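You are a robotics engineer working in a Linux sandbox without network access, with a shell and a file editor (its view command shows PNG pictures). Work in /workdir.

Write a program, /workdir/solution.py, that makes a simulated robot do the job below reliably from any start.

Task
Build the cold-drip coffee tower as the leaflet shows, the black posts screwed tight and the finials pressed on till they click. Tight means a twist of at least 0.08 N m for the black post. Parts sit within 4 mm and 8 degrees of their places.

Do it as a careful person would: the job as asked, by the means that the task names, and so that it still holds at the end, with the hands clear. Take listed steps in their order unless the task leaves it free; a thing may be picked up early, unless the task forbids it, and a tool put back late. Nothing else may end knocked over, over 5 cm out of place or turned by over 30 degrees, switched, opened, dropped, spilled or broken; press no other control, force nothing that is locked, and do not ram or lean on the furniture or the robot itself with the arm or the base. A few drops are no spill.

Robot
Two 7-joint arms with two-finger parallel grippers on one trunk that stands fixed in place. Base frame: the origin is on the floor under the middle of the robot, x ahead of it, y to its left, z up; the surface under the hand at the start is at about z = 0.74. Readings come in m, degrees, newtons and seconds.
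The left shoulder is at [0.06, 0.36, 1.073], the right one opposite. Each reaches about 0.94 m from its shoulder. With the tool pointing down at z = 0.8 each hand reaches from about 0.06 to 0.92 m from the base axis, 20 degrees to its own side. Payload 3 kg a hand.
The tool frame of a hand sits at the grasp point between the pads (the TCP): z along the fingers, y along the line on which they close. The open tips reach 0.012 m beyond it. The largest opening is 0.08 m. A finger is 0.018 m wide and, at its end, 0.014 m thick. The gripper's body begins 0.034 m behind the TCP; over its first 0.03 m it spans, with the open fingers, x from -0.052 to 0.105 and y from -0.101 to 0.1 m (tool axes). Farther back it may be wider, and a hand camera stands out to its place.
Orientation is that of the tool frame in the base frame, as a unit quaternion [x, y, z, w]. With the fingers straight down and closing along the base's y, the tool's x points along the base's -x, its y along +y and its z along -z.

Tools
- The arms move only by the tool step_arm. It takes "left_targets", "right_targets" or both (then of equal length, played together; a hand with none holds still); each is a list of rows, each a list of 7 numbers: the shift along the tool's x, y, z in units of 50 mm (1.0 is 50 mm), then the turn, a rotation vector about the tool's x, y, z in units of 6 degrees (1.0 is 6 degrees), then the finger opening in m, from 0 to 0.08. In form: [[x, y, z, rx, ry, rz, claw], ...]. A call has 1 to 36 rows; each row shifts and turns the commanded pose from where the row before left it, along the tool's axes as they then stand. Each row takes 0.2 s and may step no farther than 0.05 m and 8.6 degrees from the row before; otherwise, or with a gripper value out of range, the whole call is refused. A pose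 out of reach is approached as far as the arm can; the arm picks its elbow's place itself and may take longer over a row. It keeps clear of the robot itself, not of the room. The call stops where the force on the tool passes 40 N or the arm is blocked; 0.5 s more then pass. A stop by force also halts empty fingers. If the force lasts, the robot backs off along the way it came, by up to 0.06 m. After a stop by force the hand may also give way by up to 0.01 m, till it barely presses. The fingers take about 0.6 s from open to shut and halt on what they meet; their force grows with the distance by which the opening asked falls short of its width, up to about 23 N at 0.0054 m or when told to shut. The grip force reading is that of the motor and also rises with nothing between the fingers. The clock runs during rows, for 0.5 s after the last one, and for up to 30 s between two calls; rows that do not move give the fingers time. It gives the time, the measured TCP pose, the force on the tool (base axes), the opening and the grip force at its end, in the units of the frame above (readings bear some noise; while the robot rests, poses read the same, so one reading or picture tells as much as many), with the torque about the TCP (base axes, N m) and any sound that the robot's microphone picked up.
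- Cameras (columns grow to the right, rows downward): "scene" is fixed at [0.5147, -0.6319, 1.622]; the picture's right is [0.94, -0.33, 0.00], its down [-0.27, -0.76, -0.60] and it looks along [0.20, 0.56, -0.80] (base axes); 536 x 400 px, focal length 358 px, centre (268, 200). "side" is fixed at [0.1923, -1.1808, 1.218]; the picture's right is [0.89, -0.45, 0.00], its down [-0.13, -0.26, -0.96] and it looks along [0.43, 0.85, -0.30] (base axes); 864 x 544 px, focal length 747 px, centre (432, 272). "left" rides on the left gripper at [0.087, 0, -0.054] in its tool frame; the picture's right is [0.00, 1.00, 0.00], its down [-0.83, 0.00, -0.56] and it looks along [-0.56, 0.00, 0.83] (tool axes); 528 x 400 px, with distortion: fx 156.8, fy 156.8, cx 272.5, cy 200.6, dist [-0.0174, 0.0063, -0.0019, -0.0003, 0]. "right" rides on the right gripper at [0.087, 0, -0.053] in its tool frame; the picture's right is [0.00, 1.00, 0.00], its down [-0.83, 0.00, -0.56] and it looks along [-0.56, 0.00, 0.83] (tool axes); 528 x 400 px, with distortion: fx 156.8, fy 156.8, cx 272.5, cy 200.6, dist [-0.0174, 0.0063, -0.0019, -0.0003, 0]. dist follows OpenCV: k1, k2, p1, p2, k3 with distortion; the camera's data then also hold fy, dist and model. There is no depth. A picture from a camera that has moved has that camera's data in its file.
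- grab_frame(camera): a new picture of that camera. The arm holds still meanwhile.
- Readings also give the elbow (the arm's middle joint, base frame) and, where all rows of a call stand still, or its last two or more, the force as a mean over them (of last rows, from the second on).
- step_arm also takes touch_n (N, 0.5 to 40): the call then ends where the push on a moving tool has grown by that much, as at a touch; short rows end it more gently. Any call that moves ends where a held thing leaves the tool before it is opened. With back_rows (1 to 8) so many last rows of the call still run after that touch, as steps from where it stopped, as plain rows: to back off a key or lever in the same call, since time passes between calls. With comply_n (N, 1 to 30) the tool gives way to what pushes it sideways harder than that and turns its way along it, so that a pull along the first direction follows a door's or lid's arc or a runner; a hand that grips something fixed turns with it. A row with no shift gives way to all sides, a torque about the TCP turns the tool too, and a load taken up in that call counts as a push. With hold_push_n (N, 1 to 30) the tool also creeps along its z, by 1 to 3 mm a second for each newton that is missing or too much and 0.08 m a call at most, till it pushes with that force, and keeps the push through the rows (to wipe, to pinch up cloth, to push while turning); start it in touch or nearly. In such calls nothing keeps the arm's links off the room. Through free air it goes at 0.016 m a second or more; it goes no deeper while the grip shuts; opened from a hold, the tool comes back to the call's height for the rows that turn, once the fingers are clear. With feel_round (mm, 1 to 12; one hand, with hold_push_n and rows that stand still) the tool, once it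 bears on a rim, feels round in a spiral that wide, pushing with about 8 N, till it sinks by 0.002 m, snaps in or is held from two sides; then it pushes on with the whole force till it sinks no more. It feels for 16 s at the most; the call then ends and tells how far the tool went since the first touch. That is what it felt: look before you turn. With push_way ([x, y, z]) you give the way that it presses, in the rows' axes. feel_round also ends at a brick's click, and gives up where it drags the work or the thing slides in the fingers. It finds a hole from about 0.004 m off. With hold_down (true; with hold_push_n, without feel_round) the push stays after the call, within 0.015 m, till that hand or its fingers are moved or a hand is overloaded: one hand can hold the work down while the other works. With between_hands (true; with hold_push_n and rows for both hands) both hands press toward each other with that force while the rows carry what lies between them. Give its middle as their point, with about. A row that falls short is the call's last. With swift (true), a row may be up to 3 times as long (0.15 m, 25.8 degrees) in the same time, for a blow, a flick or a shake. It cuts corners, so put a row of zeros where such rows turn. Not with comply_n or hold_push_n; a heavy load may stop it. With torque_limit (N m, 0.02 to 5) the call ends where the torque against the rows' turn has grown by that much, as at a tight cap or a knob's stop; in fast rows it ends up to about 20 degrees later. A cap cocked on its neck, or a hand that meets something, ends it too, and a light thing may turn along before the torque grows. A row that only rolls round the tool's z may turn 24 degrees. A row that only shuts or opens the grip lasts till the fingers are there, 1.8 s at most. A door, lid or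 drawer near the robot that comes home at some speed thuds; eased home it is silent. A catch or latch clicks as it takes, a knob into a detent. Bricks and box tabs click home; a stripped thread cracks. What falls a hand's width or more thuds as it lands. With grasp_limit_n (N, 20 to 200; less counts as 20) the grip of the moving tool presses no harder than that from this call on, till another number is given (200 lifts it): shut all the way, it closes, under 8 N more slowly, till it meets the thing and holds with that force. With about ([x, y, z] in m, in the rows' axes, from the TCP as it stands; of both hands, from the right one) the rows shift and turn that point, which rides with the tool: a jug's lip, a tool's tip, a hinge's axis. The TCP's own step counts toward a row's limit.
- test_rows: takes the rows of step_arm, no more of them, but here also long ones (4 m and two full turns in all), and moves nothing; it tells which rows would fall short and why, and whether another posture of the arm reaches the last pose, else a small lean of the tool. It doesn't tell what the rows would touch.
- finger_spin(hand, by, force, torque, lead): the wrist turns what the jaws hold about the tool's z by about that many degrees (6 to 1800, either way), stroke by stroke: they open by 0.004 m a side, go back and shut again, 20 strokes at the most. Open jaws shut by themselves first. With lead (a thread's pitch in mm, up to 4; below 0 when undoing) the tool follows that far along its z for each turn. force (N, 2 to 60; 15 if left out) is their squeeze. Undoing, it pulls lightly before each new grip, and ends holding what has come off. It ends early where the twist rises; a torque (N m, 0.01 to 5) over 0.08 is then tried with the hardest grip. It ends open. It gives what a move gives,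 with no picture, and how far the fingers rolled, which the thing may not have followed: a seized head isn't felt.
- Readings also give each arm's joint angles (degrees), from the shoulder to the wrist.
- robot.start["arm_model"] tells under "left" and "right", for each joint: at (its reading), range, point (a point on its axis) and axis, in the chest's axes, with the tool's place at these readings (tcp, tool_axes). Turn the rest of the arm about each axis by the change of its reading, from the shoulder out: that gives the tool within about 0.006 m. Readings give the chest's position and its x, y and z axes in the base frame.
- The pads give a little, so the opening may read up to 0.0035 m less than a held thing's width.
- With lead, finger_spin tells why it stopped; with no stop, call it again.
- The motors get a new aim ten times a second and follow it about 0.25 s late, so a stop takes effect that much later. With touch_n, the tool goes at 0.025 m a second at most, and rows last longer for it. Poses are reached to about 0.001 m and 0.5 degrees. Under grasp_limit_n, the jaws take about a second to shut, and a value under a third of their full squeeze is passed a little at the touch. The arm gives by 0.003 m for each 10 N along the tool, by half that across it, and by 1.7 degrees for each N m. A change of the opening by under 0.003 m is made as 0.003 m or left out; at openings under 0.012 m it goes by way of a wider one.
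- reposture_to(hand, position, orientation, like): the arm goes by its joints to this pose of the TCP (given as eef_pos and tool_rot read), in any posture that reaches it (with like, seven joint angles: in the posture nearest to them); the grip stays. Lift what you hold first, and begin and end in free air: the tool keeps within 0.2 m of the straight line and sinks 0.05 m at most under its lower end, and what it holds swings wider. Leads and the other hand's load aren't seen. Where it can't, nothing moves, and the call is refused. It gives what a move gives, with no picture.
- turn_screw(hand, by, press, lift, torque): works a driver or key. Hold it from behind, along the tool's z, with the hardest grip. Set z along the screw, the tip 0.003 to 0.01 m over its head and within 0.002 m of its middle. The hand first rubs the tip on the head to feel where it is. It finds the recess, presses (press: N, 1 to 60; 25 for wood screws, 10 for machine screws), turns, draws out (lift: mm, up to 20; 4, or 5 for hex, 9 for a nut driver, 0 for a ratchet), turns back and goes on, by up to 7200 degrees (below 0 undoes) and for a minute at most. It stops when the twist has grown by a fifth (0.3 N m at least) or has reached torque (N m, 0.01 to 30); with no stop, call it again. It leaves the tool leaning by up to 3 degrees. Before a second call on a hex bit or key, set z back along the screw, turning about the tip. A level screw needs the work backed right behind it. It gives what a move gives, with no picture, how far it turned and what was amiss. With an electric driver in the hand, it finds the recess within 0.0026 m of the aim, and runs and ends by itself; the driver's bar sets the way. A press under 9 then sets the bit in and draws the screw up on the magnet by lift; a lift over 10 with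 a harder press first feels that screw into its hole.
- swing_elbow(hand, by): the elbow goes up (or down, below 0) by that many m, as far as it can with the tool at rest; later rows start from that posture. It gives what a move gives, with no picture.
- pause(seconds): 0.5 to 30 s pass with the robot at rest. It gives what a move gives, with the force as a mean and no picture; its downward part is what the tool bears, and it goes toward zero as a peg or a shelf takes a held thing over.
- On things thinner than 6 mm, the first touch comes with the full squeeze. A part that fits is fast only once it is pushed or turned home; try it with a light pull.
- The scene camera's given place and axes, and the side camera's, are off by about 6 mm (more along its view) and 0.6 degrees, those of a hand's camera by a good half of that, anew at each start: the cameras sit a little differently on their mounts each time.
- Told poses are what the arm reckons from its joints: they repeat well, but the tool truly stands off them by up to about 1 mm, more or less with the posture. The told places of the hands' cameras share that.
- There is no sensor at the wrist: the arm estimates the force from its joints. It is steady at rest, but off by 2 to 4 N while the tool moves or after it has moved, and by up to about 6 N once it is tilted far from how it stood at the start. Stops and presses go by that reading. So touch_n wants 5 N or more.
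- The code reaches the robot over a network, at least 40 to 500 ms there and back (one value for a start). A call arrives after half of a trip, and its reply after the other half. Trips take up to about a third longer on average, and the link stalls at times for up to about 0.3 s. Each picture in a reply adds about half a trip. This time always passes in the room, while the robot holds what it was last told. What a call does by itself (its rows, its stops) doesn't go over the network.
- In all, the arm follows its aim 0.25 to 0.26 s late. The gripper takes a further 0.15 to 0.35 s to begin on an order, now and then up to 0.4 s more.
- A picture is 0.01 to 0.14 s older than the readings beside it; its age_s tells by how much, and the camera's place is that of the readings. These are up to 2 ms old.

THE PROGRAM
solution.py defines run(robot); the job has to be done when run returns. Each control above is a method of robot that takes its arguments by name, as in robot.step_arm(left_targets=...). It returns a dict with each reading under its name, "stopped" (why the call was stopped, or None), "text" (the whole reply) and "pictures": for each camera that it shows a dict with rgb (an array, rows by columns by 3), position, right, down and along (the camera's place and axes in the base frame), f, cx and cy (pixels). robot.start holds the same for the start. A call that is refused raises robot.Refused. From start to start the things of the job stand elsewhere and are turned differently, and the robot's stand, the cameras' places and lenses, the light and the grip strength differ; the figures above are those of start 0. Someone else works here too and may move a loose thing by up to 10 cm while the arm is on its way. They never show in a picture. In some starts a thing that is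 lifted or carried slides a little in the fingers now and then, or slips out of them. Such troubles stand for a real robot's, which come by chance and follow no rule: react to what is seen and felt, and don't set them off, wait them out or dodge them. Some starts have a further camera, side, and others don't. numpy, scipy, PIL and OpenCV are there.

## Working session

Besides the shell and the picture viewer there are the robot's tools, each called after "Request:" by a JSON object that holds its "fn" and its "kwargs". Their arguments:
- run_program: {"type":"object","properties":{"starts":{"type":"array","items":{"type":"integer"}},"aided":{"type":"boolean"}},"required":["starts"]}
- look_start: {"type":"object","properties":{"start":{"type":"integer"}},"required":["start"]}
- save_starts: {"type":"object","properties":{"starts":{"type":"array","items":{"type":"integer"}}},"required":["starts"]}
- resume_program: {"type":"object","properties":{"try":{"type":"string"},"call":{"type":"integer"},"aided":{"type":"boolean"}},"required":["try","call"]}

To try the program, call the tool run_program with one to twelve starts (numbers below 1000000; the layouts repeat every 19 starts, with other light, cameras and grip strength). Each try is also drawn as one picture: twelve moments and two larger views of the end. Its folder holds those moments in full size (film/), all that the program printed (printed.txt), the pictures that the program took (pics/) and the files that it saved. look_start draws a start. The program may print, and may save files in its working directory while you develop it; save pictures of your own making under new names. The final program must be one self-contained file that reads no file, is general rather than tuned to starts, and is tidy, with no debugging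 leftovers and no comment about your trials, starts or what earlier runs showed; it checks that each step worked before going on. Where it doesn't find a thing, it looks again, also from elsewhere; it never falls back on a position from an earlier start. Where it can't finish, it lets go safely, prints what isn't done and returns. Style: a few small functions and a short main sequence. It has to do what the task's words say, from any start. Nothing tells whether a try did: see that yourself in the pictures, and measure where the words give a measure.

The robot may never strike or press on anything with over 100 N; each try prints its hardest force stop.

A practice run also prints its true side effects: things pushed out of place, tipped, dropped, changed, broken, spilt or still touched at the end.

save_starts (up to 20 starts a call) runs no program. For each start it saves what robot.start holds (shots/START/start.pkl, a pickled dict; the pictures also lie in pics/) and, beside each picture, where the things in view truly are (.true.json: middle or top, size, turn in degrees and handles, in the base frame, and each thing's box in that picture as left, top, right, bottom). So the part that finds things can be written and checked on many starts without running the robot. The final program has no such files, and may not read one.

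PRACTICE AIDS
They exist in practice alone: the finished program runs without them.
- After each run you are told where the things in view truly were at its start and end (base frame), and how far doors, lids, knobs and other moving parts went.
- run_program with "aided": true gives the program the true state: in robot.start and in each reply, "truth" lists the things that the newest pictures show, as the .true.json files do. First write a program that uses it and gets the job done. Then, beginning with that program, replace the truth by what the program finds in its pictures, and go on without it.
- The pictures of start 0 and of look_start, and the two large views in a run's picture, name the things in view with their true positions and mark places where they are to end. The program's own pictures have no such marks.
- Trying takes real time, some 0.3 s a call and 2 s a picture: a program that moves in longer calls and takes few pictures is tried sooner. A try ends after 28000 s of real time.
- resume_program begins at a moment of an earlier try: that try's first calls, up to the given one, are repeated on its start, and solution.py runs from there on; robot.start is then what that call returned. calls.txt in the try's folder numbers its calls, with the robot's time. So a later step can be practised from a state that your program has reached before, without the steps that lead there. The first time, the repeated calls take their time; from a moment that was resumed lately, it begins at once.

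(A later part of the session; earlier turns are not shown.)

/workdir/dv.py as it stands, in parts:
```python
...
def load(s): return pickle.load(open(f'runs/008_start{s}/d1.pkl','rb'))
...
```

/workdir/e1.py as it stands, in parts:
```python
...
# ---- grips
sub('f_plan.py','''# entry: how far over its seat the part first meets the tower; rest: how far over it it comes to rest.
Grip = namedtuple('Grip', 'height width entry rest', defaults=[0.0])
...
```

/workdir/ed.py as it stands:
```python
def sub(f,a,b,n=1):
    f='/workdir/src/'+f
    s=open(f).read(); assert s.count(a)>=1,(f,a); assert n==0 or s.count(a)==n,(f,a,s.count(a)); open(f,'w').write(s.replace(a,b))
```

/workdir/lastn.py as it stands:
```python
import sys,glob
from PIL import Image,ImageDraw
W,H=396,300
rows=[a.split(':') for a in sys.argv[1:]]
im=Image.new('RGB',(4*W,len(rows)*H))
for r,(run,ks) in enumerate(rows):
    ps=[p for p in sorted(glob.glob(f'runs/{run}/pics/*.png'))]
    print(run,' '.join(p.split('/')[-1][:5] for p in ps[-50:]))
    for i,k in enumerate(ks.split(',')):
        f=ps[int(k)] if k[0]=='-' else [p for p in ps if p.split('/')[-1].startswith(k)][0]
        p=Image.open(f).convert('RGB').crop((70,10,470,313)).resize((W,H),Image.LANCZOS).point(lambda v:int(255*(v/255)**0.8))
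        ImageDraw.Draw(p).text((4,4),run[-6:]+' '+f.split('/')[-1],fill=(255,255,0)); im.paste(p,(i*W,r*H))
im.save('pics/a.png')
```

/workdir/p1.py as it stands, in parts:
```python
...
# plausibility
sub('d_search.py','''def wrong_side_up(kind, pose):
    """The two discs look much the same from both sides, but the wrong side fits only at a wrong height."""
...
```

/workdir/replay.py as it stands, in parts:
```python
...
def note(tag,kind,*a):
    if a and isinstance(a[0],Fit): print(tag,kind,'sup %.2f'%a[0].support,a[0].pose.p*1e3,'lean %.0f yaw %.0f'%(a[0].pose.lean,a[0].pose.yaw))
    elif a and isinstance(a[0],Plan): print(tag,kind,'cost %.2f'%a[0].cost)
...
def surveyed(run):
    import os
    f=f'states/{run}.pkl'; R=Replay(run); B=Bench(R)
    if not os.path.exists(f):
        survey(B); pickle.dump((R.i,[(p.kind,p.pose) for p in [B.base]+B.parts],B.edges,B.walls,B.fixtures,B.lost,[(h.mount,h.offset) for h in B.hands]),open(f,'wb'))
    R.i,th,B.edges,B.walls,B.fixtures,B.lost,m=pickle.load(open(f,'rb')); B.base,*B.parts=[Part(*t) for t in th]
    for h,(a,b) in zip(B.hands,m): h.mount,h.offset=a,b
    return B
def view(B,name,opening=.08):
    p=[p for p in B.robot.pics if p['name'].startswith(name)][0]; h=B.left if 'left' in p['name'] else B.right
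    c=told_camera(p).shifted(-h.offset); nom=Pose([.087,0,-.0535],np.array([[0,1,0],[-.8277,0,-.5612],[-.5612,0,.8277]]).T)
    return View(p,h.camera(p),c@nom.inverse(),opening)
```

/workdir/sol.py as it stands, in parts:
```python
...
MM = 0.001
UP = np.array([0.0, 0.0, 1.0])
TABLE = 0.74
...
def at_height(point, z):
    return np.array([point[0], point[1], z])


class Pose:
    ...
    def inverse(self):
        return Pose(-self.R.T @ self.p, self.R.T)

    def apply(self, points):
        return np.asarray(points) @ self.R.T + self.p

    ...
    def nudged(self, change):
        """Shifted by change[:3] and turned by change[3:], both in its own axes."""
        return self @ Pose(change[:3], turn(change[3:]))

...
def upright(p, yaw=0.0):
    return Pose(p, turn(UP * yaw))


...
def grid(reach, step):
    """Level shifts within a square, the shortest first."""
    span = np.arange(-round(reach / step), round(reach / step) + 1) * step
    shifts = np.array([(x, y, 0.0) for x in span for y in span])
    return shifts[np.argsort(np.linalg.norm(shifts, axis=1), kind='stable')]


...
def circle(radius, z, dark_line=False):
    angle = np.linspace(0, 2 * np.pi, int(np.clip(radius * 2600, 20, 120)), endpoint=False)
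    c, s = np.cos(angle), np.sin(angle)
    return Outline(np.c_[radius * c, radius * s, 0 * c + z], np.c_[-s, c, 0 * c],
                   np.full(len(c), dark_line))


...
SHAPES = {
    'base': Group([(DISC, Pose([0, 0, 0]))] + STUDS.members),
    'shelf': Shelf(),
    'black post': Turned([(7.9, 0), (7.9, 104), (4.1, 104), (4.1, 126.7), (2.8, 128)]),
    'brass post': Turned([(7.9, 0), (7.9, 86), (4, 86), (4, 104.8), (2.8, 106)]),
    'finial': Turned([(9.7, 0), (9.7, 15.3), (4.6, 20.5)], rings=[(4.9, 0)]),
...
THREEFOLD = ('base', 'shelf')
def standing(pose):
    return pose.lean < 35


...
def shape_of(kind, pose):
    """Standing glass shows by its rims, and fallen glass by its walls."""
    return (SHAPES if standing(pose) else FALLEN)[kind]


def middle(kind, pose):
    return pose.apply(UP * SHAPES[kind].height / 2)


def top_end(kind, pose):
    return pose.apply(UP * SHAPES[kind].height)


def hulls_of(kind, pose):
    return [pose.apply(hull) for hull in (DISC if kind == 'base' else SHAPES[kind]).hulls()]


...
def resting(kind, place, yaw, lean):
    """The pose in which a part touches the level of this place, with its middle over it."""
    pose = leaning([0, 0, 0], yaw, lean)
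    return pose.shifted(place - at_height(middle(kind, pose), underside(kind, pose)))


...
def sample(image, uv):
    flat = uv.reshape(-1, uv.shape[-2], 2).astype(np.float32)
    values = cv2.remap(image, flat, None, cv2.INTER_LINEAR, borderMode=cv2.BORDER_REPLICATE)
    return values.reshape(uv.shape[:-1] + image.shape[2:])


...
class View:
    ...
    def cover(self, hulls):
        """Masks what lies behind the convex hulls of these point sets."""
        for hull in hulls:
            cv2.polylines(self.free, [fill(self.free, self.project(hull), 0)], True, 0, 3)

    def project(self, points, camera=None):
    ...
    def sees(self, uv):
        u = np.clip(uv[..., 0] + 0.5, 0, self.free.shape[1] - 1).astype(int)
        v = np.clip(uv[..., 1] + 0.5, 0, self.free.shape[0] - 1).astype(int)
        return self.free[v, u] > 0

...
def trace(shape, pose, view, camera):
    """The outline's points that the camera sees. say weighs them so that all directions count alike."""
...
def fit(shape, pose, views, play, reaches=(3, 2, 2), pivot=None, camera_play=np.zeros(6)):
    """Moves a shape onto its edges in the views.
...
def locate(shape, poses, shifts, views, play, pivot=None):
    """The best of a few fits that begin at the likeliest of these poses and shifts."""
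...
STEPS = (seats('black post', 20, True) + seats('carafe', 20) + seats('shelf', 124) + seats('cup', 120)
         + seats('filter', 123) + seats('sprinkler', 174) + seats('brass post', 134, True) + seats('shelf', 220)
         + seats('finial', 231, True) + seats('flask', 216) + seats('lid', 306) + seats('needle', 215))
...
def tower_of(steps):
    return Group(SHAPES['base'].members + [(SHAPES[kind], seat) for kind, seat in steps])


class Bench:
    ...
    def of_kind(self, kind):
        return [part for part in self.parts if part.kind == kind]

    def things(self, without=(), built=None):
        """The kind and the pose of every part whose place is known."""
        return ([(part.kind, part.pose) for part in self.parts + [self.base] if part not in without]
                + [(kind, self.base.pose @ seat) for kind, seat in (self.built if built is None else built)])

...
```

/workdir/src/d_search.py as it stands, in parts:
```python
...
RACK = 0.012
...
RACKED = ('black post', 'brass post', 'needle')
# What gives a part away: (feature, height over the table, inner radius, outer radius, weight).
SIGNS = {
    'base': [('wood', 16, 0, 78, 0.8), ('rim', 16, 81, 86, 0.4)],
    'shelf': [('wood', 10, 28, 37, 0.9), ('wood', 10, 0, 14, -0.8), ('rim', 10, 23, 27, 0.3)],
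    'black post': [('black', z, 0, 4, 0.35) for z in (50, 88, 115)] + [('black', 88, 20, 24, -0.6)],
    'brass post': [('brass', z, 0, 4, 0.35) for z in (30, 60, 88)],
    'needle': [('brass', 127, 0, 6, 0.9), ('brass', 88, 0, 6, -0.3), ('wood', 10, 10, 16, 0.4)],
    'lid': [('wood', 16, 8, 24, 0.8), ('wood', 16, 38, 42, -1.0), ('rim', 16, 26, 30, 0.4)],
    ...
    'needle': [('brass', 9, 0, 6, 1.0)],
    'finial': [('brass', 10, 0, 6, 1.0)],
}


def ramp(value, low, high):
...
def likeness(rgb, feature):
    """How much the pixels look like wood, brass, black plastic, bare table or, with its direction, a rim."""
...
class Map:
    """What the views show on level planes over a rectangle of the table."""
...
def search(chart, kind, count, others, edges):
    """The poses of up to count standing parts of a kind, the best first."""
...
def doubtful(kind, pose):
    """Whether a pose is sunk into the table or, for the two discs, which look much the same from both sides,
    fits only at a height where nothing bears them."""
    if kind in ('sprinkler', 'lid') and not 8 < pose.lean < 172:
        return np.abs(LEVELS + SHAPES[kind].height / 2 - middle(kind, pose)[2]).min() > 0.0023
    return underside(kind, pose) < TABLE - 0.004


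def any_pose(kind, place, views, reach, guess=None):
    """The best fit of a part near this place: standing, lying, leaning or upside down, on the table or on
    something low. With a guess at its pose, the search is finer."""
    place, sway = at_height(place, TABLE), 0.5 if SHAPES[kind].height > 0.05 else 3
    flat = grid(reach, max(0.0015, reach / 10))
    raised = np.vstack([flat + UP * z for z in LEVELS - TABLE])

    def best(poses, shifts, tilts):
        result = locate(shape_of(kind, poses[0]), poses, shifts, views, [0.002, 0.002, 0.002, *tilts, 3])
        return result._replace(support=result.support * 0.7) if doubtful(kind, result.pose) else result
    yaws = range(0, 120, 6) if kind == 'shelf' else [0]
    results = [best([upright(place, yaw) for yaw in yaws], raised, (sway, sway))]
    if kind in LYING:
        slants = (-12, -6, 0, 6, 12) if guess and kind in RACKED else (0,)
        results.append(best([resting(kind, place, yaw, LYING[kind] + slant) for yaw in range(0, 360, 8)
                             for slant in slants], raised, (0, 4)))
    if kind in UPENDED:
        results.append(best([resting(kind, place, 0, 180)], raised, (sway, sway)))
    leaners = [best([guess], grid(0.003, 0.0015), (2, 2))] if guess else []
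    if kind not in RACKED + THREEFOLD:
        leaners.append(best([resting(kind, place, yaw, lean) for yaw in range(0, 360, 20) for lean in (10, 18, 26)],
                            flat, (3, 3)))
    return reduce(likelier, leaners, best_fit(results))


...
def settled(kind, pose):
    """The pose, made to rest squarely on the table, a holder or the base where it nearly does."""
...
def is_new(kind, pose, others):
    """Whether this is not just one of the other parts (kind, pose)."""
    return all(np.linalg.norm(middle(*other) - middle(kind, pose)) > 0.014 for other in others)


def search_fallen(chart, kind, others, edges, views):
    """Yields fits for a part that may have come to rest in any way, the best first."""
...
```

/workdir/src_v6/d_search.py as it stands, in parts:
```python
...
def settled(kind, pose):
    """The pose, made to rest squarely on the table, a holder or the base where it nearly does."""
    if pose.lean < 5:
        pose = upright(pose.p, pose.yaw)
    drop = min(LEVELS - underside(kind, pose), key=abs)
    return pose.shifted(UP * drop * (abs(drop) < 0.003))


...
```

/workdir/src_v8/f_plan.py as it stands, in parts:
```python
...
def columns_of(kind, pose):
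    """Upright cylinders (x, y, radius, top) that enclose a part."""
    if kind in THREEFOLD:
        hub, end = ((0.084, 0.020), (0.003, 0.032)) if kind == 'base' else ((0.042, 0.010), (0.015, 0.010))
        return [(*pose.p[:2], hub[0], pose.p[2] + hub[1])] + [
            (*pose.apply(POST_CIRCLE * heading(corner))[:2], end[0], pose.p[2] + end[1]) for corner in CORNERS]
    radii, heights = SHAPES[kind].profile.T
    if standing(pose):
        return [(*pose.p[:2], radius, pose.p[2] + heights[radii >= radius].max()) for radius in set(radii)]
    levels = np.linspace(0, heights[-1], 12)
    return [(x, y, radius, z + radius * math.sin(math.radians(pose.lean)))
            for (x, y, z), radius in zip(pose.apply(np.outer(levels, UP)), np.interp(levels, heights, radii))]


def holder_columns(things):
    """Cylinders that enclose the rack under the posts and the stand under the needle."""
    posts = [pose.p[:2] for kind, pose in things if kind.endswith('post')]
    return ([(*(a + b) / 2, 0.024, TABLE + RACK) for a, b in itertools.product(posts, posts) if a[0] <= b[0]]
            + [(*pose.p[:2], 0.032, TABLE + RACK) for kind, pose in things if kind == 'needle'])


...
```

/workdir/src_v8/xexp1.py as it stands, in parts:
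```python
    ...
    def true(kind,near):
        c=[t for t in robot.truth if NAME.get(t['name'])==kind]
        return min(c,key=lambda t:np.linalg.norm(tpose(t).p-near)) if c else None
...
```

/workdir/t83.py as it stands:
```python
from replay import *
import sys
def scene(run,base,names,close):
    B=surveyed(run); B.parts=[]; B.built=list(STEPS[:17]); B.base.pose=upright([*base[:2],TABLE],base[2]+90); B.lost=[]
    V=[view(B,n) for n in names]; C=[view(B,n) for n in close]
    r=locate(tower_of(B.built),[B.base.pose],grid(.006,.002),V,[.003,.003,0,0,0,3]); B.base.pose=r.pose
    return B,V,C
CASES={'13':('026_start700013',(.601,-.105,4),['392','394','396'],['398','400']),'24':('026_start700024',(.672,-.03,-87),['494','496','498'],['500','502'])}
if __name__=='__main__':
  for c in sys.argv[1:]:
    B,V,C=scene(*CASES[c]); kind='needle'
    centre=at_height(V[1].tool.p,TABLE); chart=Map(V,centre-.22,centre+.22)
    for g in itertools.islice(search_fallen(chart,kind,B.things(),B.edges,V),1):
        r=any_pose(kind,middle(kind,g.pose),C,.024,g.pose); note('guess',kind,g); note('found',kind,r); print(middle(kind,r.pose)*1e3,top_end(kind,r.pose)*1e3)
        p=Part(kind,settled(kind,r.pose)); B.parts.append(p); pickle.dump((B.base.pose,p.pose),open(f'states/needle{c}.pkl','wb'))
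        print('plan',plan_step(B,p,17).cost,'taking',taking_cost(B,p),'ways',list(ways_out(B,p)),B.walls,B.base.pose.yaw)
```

View /workdir/pics/a.png

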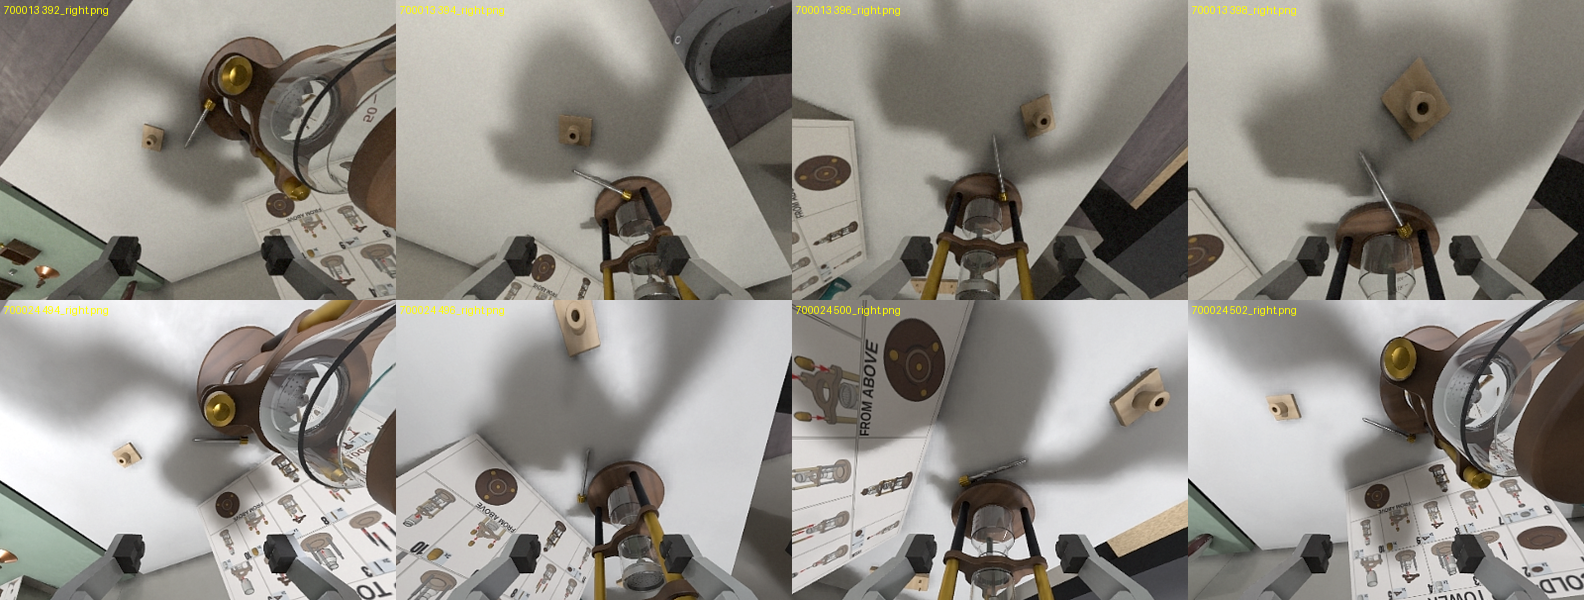

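```bash
cd /workdir; ls shots/0/pics; python - <<'E'
import json,glob
seen=set()
for f in glob.glob('shots/*/pics/*.true.json')[:40]:
    j=json.load(open(f)); T=j if isinstance(j,list) else j.get('things',j)
    for t in T:
        if t['name'] not in seen: seen.add(t['name']); print(t['name'],t.get('size'),t.get('foot_top_z'))
E
python - <<'E'
import pickle,glob,numpy as np
import sys; sys.path.insert(0,'/workdir')
np.set_printoptions(precision=2,suppress=True,linewidth=200)
for f in sorted(glob.glob('/workdir/states/*_cand.pkl'))[:2]:
    out,th=pickle.load(open(f,'rb')); print(f)
    for k in ('black post','brass post','needle'): print(k); print(out[k])
E
ls states/*cand* | wc -l
```

```text
000_left.json
000_left.png
000_left.true.json
000_right.json
000_right.png
000_right.true.json
000_scene.json
000_scene.png
000_scene.true.json
000_side.json
000_side.png
000_side.true.json
tower base [0.168, 0.168, 0.032] [0.74, 0.772]
three-armed shelf [0.136, 0.122, 0.01] [0.74, 0.75]
brass post [0.016, 0.016, 0.106] [0.752, 0.858]
small carafe [0.076, 0.076, 0.088] [0.74, 0.828]
grounds cup [0.058, 0.058, 0.06] [0.74, 0.8]
ceramic filter [0.041, 0.041, 0.049] [0.74, 0.789]
sprinkler plate [0.058, 0.058, 0.015] [0.74, 0.755]
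water flask [0.072, 0.072, 0.096] [0.74, 0.836]
flask lid [0.056, 0.056, 0.016] [0.74, 0.756]
drip needle [0.018, 0.018, 0.123] [0.752, 0.875]
black post [0.016, 0.016, 0.128] [0.752, 0.88]
brass finial [0.02, 0.02, 0.021] [0.74, 0.761]
/workdir/states/024_start200_cand.pkl
black post
[[ 0.69  0.39  0.91  0.88  0.63]
 [ 0.64  0.36  0.88  0.8   0.66]
 [ 0.74  0.42  0.87  0.75  0.64]
 [ 0.47 -0.58  0.87  0.12  0.1 ]
 [ 0.47  0.41  0.78  0.13  0.06]
 [ 0.48 -0.55  0.68  0.15  0.09]
 [ 0.88 -0.66  0.68  0.23 -0.  ]
 [ 0.82 -0.65  0.64  0.22  0.02]
 [ 0.48 -0.37  0.63  0.14  0.13]
 [ 0.9  -0.67  0.63  0.2   0.  ]
 [ 0.8  -0.66  0.56  0.15  0.03]
 [ 0.73  0.16  0.54  0.14  0.33]]
brass post
[[ 0.77  0.38  1.05  0.82  0.74]
 [ 0.67  0.31  1.05  0.7   0.7 ]
 [ 0.72  0.34  1.03  0.82  0.66]
 [ 0.77  0.35  0.47  0.19  0.26]
 [ 0.74 -0.18  0.42  0.2   0.02]
 [ 0.52 -0.32  0.36  0.1   0.04]
 [ 0.74  0.42  0.32  0.51  0.43]
 [ 0.76  0.31  0.32  0.17  0.  ]
 [ 0.72  0.3   0.29  0.13  0.  ]
 [ 0.7  -0.42  0.27  0.1   0.  ]
 [ 0.7   0.4   0.23  0.27  0.64]
 [ 0.81  0.58  0.23  0.18  0.03]]
needle
[[ 0.64 -0.2   1.23  0.54  0.85]
 [ 0.74  0.38  0.85  0.21  0.72]
 [ 0.76  0.28  0.59  0.07  0.  ]
 [ 0.75  0.27  0.57  0.13  0.  ]
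 [ 0.76  0.3   0.55  0.12  0.  ]
 [ 0.7   0.35  0.54  0.2   0.75]]
/workdir/states/024_start202_cand.pkl
black post
[[ 0.59  0.48  0.87  0.78  0.72]
 [ 0.48  0.45  0.83  0.72  0.71]
 [ 0.53  0.47  0.82  0.69  0.59]
 [ 0.41  0.26  0.66  0.22  0.35]
 [ 0.38  0.32  0.6   0.11  0.04]
 [ 0.63  0.48  0.53  0.22  0.02]
 [ 0.89 -0.1   0.44  0.28  0.06]
 [ 0.44 -0.57  0.42  0.28  0.01]
 [ 0.9  -0.09  0.42  0.28  0.18]
 [ 0.62  0.48  0.42  0.28  0.26]
 [ 0.37 -0.06  0.41  0.14  0.08]
 [ 0.45  0.4   0.4   0.14  0.1 ]]
brass post
[[ 0.61  0.43  1.05  0.74  0.66]
 [ 0.55  0.42  1.05  0.7   0.69]
 [ 0.49  0.4   1.02  0.75  0.67]
 [ 0.49 -0.28  0.53  0.2   0.04]
 [ 0.54 -0.02  0.47  0.16  0.03]
 [ 0.53  0.46  0.43  0.56  0.55]
 [ 0.6   0.4   0.4   0.19  0.02]
 [ 0.57  0.1   0.32  0.1   0.02]
 [ 0.59  0.48  0.23  0.5   0.61]
 [ 0.59  0.38  0.23  0.08  0.  ]
 [ 0.63  0.48  0.22  0.24  0.01]
 [ 0.62  0.48  0.22  0.25  0.18]]
needle
[[ 0.6  -0.14  1.19  0.53  0.82]
 [ 0.65  0.45  0.64  0.11  0.01]
 [ 0.59  0.33  0.56  0.03 -0.  ]
 [ 0.56  0.36  0.55  0.14  0.  ]
 [ 0.5   0.37  0.54  0.25  0.  ]
 [ 0.47  0.37  0.48  0.27  0.06]]
9
```

```bash
cd /workdir; cat > t84.py <<'E'
from t83 import *
B=surveyed('026_start700024'); n=B.of_kind('needle')[0].pose.p
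ims=[]
for name in('494','496','500','502'):
    v=view(B,name); u=v.project(at_height(n,TABLE+.02)).round().astype(int); S=5
    im=cv2.resize(np.pad(v.picture['rgb'],((80,80),(80,80),(0,0)))[u[1]+40:u[1]+120,u[0]+40:u[0]+120],None,fx=S,fy=S,interpolation=cv2.INTER_CUBIC)
    for z,c in((.01,(0,0,255)),(.03,(0,255,0)),(.04,(255,0,0)),(.05,(255,255,0))):
        for q in v.project(circle(.01,0).points+at_height(n,TABLE+z)):
            cv2.circle(im,tuple(((q-u+40.5)*S).astype(int).tolist()),1,c,-1)
    ims.append(im)
Image.fromarray(np.hstack(ims)).save('pics/a.png')
E
OMP_NUM_THREADS=1 python t84.py
```

```text
(no output)
```

View /workdir/pics/a.png

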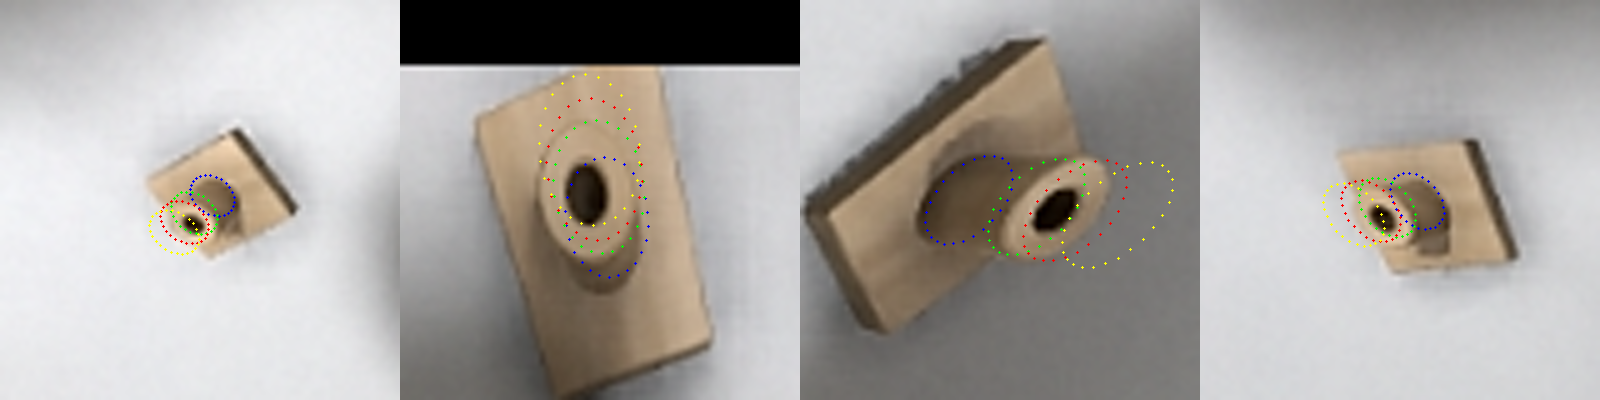

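```bash
cd /workdir; cp -r src src_v8b; cat ed.py; python - <<'E'
from ed import sub
sub('f_plan.py',"""            + [(*pose.p[:2], 0.032, TABLE + RACK) for kind, pose in things if kind == 'needle'])""",
"""            + [(*pose.p[:2], radius, TABLE + top) for kind, pose in things if kind == 'needle'
               for radius, top in ((0.032, RACK), (0.011, 0.035))])""")
sub('f_plan.py',"""    if standing(pose):
        return [(*pose.p[:2], radius""","""    if pose.lean < 5:
        return [(*pose.p[:2], radius""")
sub('d_search.py',"""+ [('black', 88, 20, 24, -0.6)],""","""+ [('black', 88, 20, 24, -0.6), ON_HOLDER],""")
sub('d_search.py',"""('brass', 88, 0, 6, -0.3), ('wood', 10, 10, 16, 0.4)],""","""('brass', 88, 0, 6, -0.3), ON_HOLDER],""")
sub('d_search.py',"""SIGNS = {
    'base'""","""ON_HOLDER = ('wood', 10, 10, 16, 0.4)
SIGNS = {
    'base'""")
E
cat > t85.py <<'E'
# offline find_part on saved pictures
from replay import *
import sys,time
def bench22():
    B=surveyed('026_start700022'); V=[view(B,n) for n in('089','091','093')]
    return B,V
if __name__=='__main__':
    B,V=bench22()
    for p in B.parts:
        if p.kind in RACKED: print(p.kind,p.pose.p*1e3)
    print(B.base.pose.p,B.base.pose.yaw,[v.tool.p for v in V])
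E
sh build.sh; OMP_NUM_THREADS=1 python t85.py; python lastn.py 026_start700022:089,091,093,095 026_start700022:097,102,104,106 >/dev/null
```

```text
def sub(f,a,b,n=1):
    f='/workdir/src/'+f
    s=open(f).read(); assert s.count(a)>=1,(f,a); assert n==0 or s.count(a)==n,(f,a,s.count(a)); open(f,'w').write(s.replace(a,b))
calib base sup 0.87 [681.8 -70.4 740. ] lean 0 yaw -1
calib shelf sup 0.84 [482.9 160.6 740. ] lean 0 yaw 45Traceback (most recent call last):
  File "/workdir/t85.py", line 8, in <module>
    B,V=bench22()
        ~~~~~~~^^
  File "/workdir/t85.py", line 5, in bench22
    B=surveyed('026_start700022'); V=[view(B,n) for n in('089','091','093')]
                                      ~~~~^^^^^
  File "/workdir/replay.py", line 38, in view
    p=[p for p in B.robot.pics if p['name'].startswith(name)][0]; h=B.left if 'left' in p['name'] else B.right
      ~~~~~~~~~~~~~~~~~~~~~~~~~~~~~~~~~~~~~~~~~~~~~~~~~~~~~~~^^^
IndexError: list index out of range
Traceback (most recent call last):
  File "/workdir/lastn.py", line 10, in <module>
    f=ps[int(k)] if k[0]=='-' else [p for p in ps if p.split('/')[-1].startswith(k)][0]
                                   ~~~~~~~~~~~~~~~~~~~~~~~~~~~~~~~~~~~~~~~~~~~~~~~~~^^^
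IndexError: list index out of range
```

View /workdir/pics/a.png

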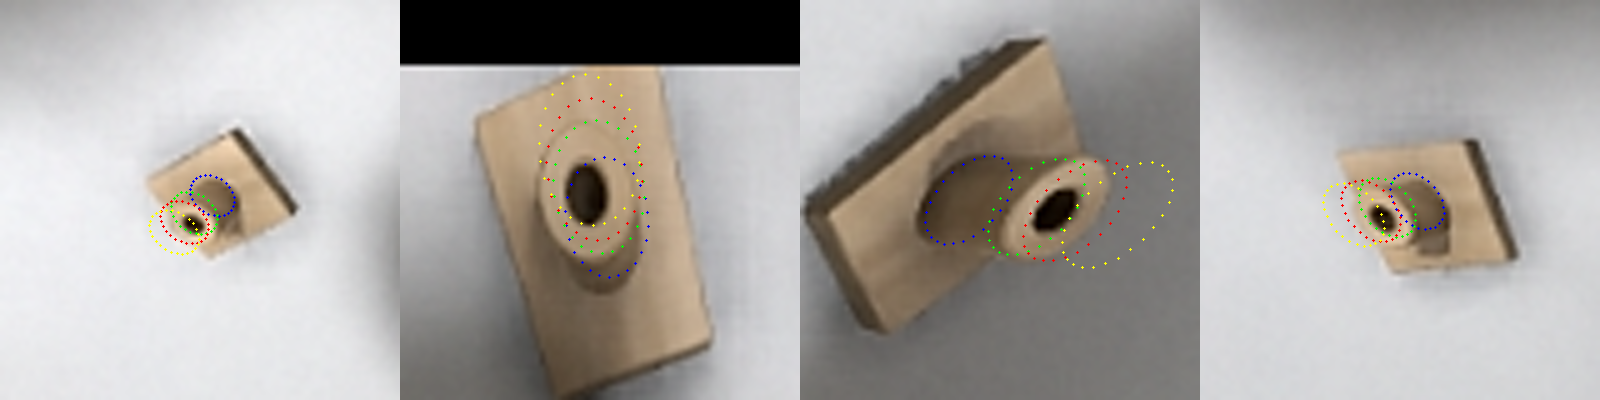

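```bash
cd /workdir; ls runs/026_start700022/pics/*.png | sed 's/.*\///; s/.png//' | head -50 | tr '\n' ' '; grep grab runs/026_start700022/calls.txt | head -46 | cut -d' ' -f1 | tr '\n' ' '; sed -i "s/'089','091','093'/'110','112','114'/" t85.py; OMP_NUM_THREADS=1 python t85.py
```

```text
000_left 000_right 000_scene 000_side 003_right 006_right 008_right 011_right 013_right 016_right 019_right 021_right 023_right 026_right 028_right 032_left 035_left 037_left 040_left 042_left 044_left 047_left 049_left 052_left 055_left 069_right 071_right 076_left 084_left 094_left 099_left 110_left 112_left 114_left 117_left 119_left 125_left 127_left 129_left 131_left 134_left 138_left 141_left 143_left 145_left 147_left 152_left 154_left 159_left 162_left 3 5 7 9 11 13 15 17 19 21 23 26 28 30 32 34 36 38 40 42 44 55 57 61 67 75 79 89 91 93 95 97 102 104 106 108 110 114 116 118 120 122 126 128 132 135 brass post [634.9 232.4 752. ]
brass post [741.7 287.  752. ]
brass post [688.3 259.6 752. ]
black post [611.1 278.9 752. ]
black post [718.1 333.2 752. ]
black post [664.7 305.9 752. ]
needle [ 676.6 -354.2  752. ]
[ 0.7 -0.1  0.7] -0.6070899842391668 [array([0.6, 0.2, 1. ]), array([0.6, 0.2, 1. ]), array([0.6, 0.2, 1. ])]
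```

```bash
cd /workdir; python - <<'E'
from ed import sub
sub('d_search.py',"""    if kind not in RACKED + THREEFOLD:
        leaners.append(best([resting(kind, place, yaw, lean) for yaw in range(0, 360, 20) for lean in (10, 18, 26)],
                            flat, (3, 3)))
""","""    if kind in RACKED and max(result.support for result in results + leaners) < 0.65:
        leaners.append(best([resting(kind, place, yaw, lean) for lean in range(12, 65, 8)
                             for yaw in np.arange(0, 360, 480 / lean)],
                            np.vstack([grid(0.028, 0.004) + UP * z for z in (0, RACK + 0.002)]), (4, 4)))
    elif kind not in RACKED + THREEFOLD:
        leaners.append(best([resting(kind, place, yaw, lean) for yaw in range(0, 360, 20) for lean in (10, 18, 26)],
                            flat, (3, 3)))
""")
sub('d_search.py',"""    \"\"\"Whether this is not just one of the other parts (kind, pose).\"\"\"
    return all(np.linalg.norm(middle(*other) - middle(kind, pose)) > 0.014 for other in others)
""","""    \"\"\"Whether this is not just one of the other parts (kind, pose), or a stretch of a post.\"\"\"
    centre = middle(kind, pose)
    posts = [np.linspace(at.p, top_end(other, at), 25) for other, at in others if other.endswith('post')]
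    return (all(np.linalg.norm(middle(*other) - centre) > 0.014 for other in others)
            and all(np.linalg.norm(post - centre, axis=1).min() > 0.008 for post in posts))
""")
E
cat > t85.py <<'E'
# offline find_part on saved pictures
from replay import *
import sys,time,t83
def bench22():
    B=surveyed('026_start700022'); V=[view(B,n) for n in('110','112','114')]; C=[view(B,n) for n in('125','127')]
    B.parts=[p for p in B.parts if not(p.kind=='black post' and p.pose.p[0]<.7)]; B.built=list(STEPS[:1])
    for k in (0,):
        ps=search(Map(V,np.array([.4,-.25]),np.array([.9,.25])),'base',1,[],B.edges); print([p.p*1e3 for p in ps])
    r=locate(tower_of(B.built),[upright(ps[0].p,y) for y in range(0,360,4)],grid(.006,.002),V,[.003,.003,0,0,0,3]); B.base.pose=r.pose; note('base','',r)
    return B,V,C,'black post',np.array([.6647,.3059,TABLE])
def offline(B,V,C,kind,centre):
    masked=[copy.deepcopy(v) for v in V]
    for v,(other,pose) in itertools.product(masked,B.things()):
        if other not in THREEFOLD or kind in('lid','shelf') or pose.p[2]>TABLE+.05: v.cover(hulls_of(other,pose))
    chart=Map(masked,centre-.22,centre+.22); t=time.time(); out=[]
    for g in itertools.islice(search_fallen(chart,kind,B.things(),B.edges,V),3):
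        note('guess',kind,g); print('  mid',middle(kind,g.pose)*1e3,'%.0f s'%(time.time()-t)); t=time.time()
        r=any_pose(kind,middle(kind,g.pose),C,.024,g.pose); note('found',kind,r); print('  mid',middle(kind,r.pose)*1e3,is_new(kind,r.pose,B.things()),'%.0f s'%(time.time()-t)); t=time.time(); out.append(r)
    return out
def draw(kind,pose,views):
    ims=[]
    for v in views:
        u=v.project(middle(kind,pose)).round().astype(int); S=2; H=90
        im=cv2.resize(np.pad(v.picture['rgb'],((200,200),(200,200),(0,0)))[u[1]+200-H:u[1]+200+H,u[0]+200-H:u[0]+200+H],None,fx=S,fy=S,interpolation=cv2.INTER_CUBIC)
        for q in trace(shape_of(kind,pose),pose,v,v.camera).uv: cv2.circle(im,tuple(((q-u+H+.5)*S).astype(int).tolist()),1,(255,0,0),-1)
        ims.append(im)
    return np.hstack(ims)
if __name__=='__main__':
  rows=[]
  for c in sys.argv[1:]:
    if c=='22': B,V,C,kind,centre=bench22()
    else:
        near=surveyed(t83.CASES[c][0]).of_kind('needle')[0].pose.p; B,V,C=t83.scene(*t83.CASES[c]); kind='needle'; centre=at_height(V[1].tool.p,TABLE)
    out=offline(B,V,C,kind,centre); r=out[0]; rows.append(draw(kind,r.pose,V+C)); pickle.dump((B.base.pose,settled(kind,r.pose)),open(f'states/fallen{c}.pkl','wb'))
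  Image.fromarray(np.vstack(rows)).save('pics/a.png')
E
sh build.sh; OMP_NUM_THREADS=1 python t85.py 22 13
```

```text
[array([661.1, -46.7, 740. ])]
base  sup 0.81 [660.9 -46.7 740. ] lean 0 yaw 7
guess black post sup 0.83 [635.4 283.5 755.8] lean 32 yaw -92
  mid [636.4 249.7 810.2] 35 s
found black post sup 0.90 [635.5 283.8 756. ] lean 32 yaw -92
  mid [636.4 249.8 810.2] True 4 s
guess black post sup 0.48 [799.3 115.3 751.5] lean 93 yaw -151
  mid [743.4  84.4 748.1] 0 s
found black post sup 0.39 [808.6 109.1 745. ] lean 81 yaw -170
  mid [746.2  98.3 754.7] True 5 s
guess black post sup 0.43 [699.9 337.9 748.6] lean 90 yaw -153
  mid [643.  308.6 748.3] 0 s
found black post sup 0.46 [699.9 337.8 748.2] lean 90 yaw -153
  mid [643.  308.5 748.4] True 7 s
guess needle sup 0.45 [ 611.8 -259.7  747.7] lean 90 yaw 106
  mid [ 594.4 -200.7  747.3] 25 s
found needle sup 0.56 [ 587.2 -179.8  762.9] lean 0 yaw -0
  mid [ 586.7 -179.9  824.4] True 5 s
guess needle sup 0.42 [ 637.1 -118.5  753.7] lean 0 yaw 0
  mid [ 637.2 -118.5  815.2] 0 s
found needle sup 0.60 [ 653.3 -140.2  760.5] lean 0 yaw -0
  mid [ 653.4 -140.2  822. ] False 4 s
guess needle sup 0.42 [ 600.2 -208.1  738.9] lean 83 yaw 36
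  mid [ 649.8 -172.5  746.5] 0 s
found needle sup 0.46 [ 657.  -151.5  760.9] lean 0 yaw 0
  mid [ 657.  -151.5  822.4] True 5 s
```

View /workdir/pics/a.png

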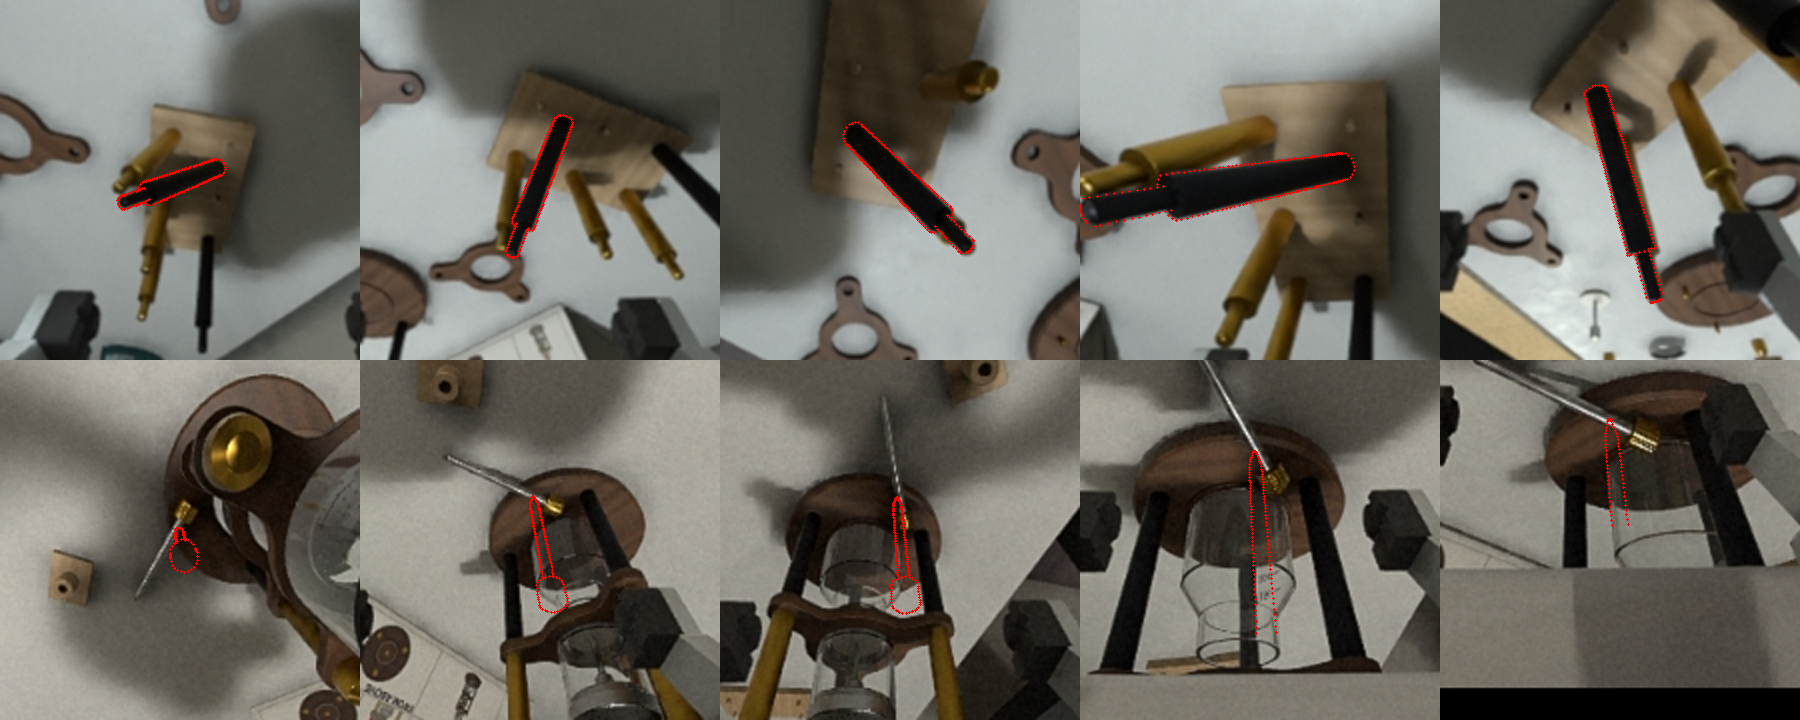

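```bash
cd /workdir; python - <<'E'
from ed import sub
sub('d_search.py',"""def any_pose(kind, place, views, reach, guess=None):""","""def colour_shown(kind, pose, views):
    \"\"\"How far, from 0 to 1, a post's body or the needle's knob has its colour. One view in two may be blocked.\"\"\"
    feature, low, high = COLOURED[kind]
    points, shares = pose.apply(np.outer(np.linspace(low, high, 9) * MM, UP)), [0]
    for view in views:
        uv = view.project(points)
        shares.append(np.mean(likeness(sample(view.rgb, uv[None]), feature) * view.sees(uv)))
    return min(1, 3 * np.sum(shares) / max(1, len(views)))


def any_pose(kind, place, views, reach, guess=None):""")
sub('d_search.py',"""        return result._replace(support=result.support * 0.7) if doubtful(kind, result.pose) else result
""","""        trust = 0.6 + 0.4 * colour_shown(kind, result.pose, views) if kind in RACKED else 1
        return result._replace(support=result.support * trust * (0.7 if doubtful(kind, result.pose) else 1))
""")
sub('d_search.py',"""    'finial': [('brass', 10, 0, 6, 1.0)],
}
""","""    'finial': [('brass', 10, 0, 6, 1.0)],
}
COLOURED = {'black post': ('black', 15, 90), 'brass post': ('brass', 15, 70), 'needle': ('brass', 110, 119)}
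""")
E
sh build.sh; OMP_NUM_THREADS=1 python t85.py 13 24
```

```text
guess needle sup 0.48 [ 623.9 -264.5  740.4] lean 60 yaw 121
  mid [ 596.3 -218.8  770.9] 28 s
found needle sup 0.45 [ 618.  -267.7  742.8] lean 76 yaw 112
  mid [ 595.6 -212.4  757.6] True 4 s
guess needle sup 0.45 [ 611.8 -259.7  747.7] lean 90 yaw 106
  mid [ 594.4 -200.7  747.3] 0 s
found needle sup 0.52 [ 619.1 -266.   742.6] lean 77 yaw 113
  mid [ 596.1 -210.8  756.9] True 4 s
guess needle sup 0.41 [ 688.  -132.2  758.6] lean 89 yaw -171
  mid [ 627.3 -142.2  759.5] 0 s
found needle sup 0.48 [ 683.1 -125.6  756.7] lean 82 yaw -159
  mid [ 626.1 -146.9  765.2] True 4 s
guess needle sup 0.55 [ 703.4 -157.9  740.9] lean 85 yaw 57
  mid [ 737.1 -106.7  746.1] 17 s
found needle sup 0.61 [ 707.2 -161.1  739.5] lean 80 yaw 59
  mid [ 738.6 -109.3  749.8] True 3 s
guess needle sup 0.51 [622.4  35.8 757.3] lean 46 yaw -77
  mid [632.3  -7.  800.4] 0 s
found needle sup 0.23 [629.1 -41.8 751.5] lean 78 yaw 71
  mid [648.5  15.2 764.1] True 4 s
```

View /workdir/pics/a.png

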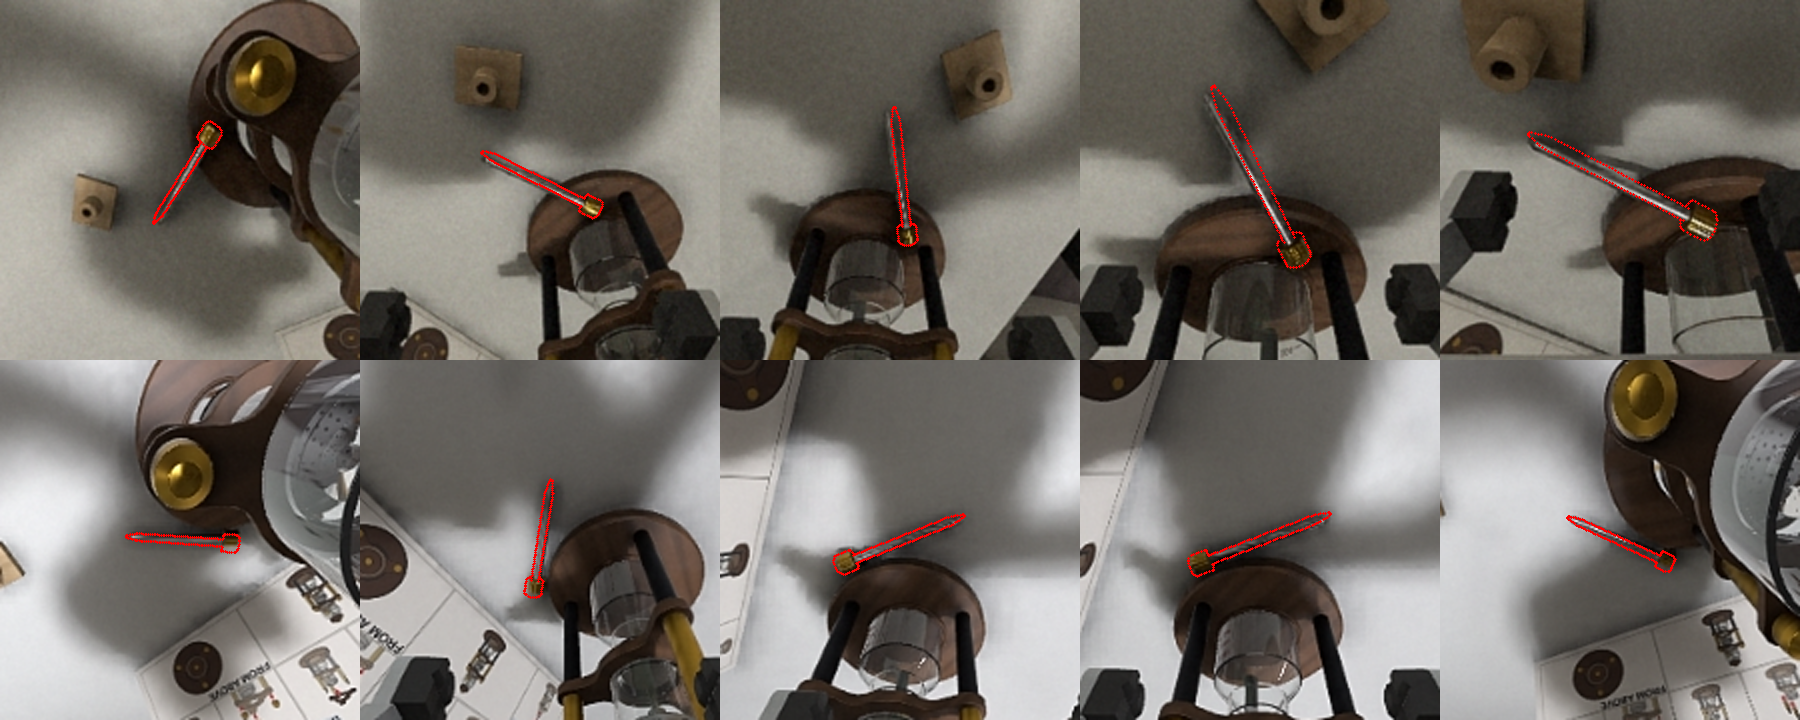

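```bash
cd /workdir; cat > t86.py <<'E'
from t85 import *
rows=[]
for c in ('13','24'):
    B,V,C=t83.scene(*t83.CASES[c]); kind='needle'; _,pose=pickle.load(open(f'states/fallen{c}.pkl','rb'))
    for name,views in(('close',C),('all',C+V)):
        t=time.time(); pivot=upright(middle(kind,pose),pose.yaw)
        poses=[pivot.nudged([0,0,0,0,a,b])@pivot.inverse()@pose for a in range(-6,7,2) for b in range(-4,5,2)]
        shifts=np.vstack([grid(.004,.001)+UP*z for z in(-.004,-.002,0,.002,.004)])
        r=locate(SHAPES[kind],poses,shifts,views,[.002,.002,.002,0,3,3]); note(c,name,r); print('   mid',middle(kind,r.pose)*1e3,'close sup %.2f'%fit(SHAPES[kind],r.pose,C,np.zeros(6),[2]).support,'%.1f s'%(time.time()-t))
        if name=='close' or 1: rows.append(draw(kind,r.pose,V+C))
Image.fromarray(np.vstack(rows)).save('pics/a.png')
E
OMP_NUM_THREADS=1 python t86.py
```

```text
13 close sup 0.56 [ 618.6 -266.8  747.8] lean 80 yaw 112
   mid [ 595.6 -210.8  758.7] close sup 0.54 0.3 s
13 all sup 0.49 [ 623.9 -264.6  743.2] lean 77 yaw 115
   mid [ 598.2 -210.3  756.7] close sup 0.47 0.5 s
24 close sup 0.67 [ 708.7 -161.1  743.5] lean 86 yaw 61
   mid [ 738.7 -107.6  748.1] close sup 0.67 0.3 s
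24 all sup 0.60 [ 708.9 -161.5  743. ] lean 86 yaw 61
   mid [ 738.7 -107.9  747.3] close sup 0.65 0.5 s
```

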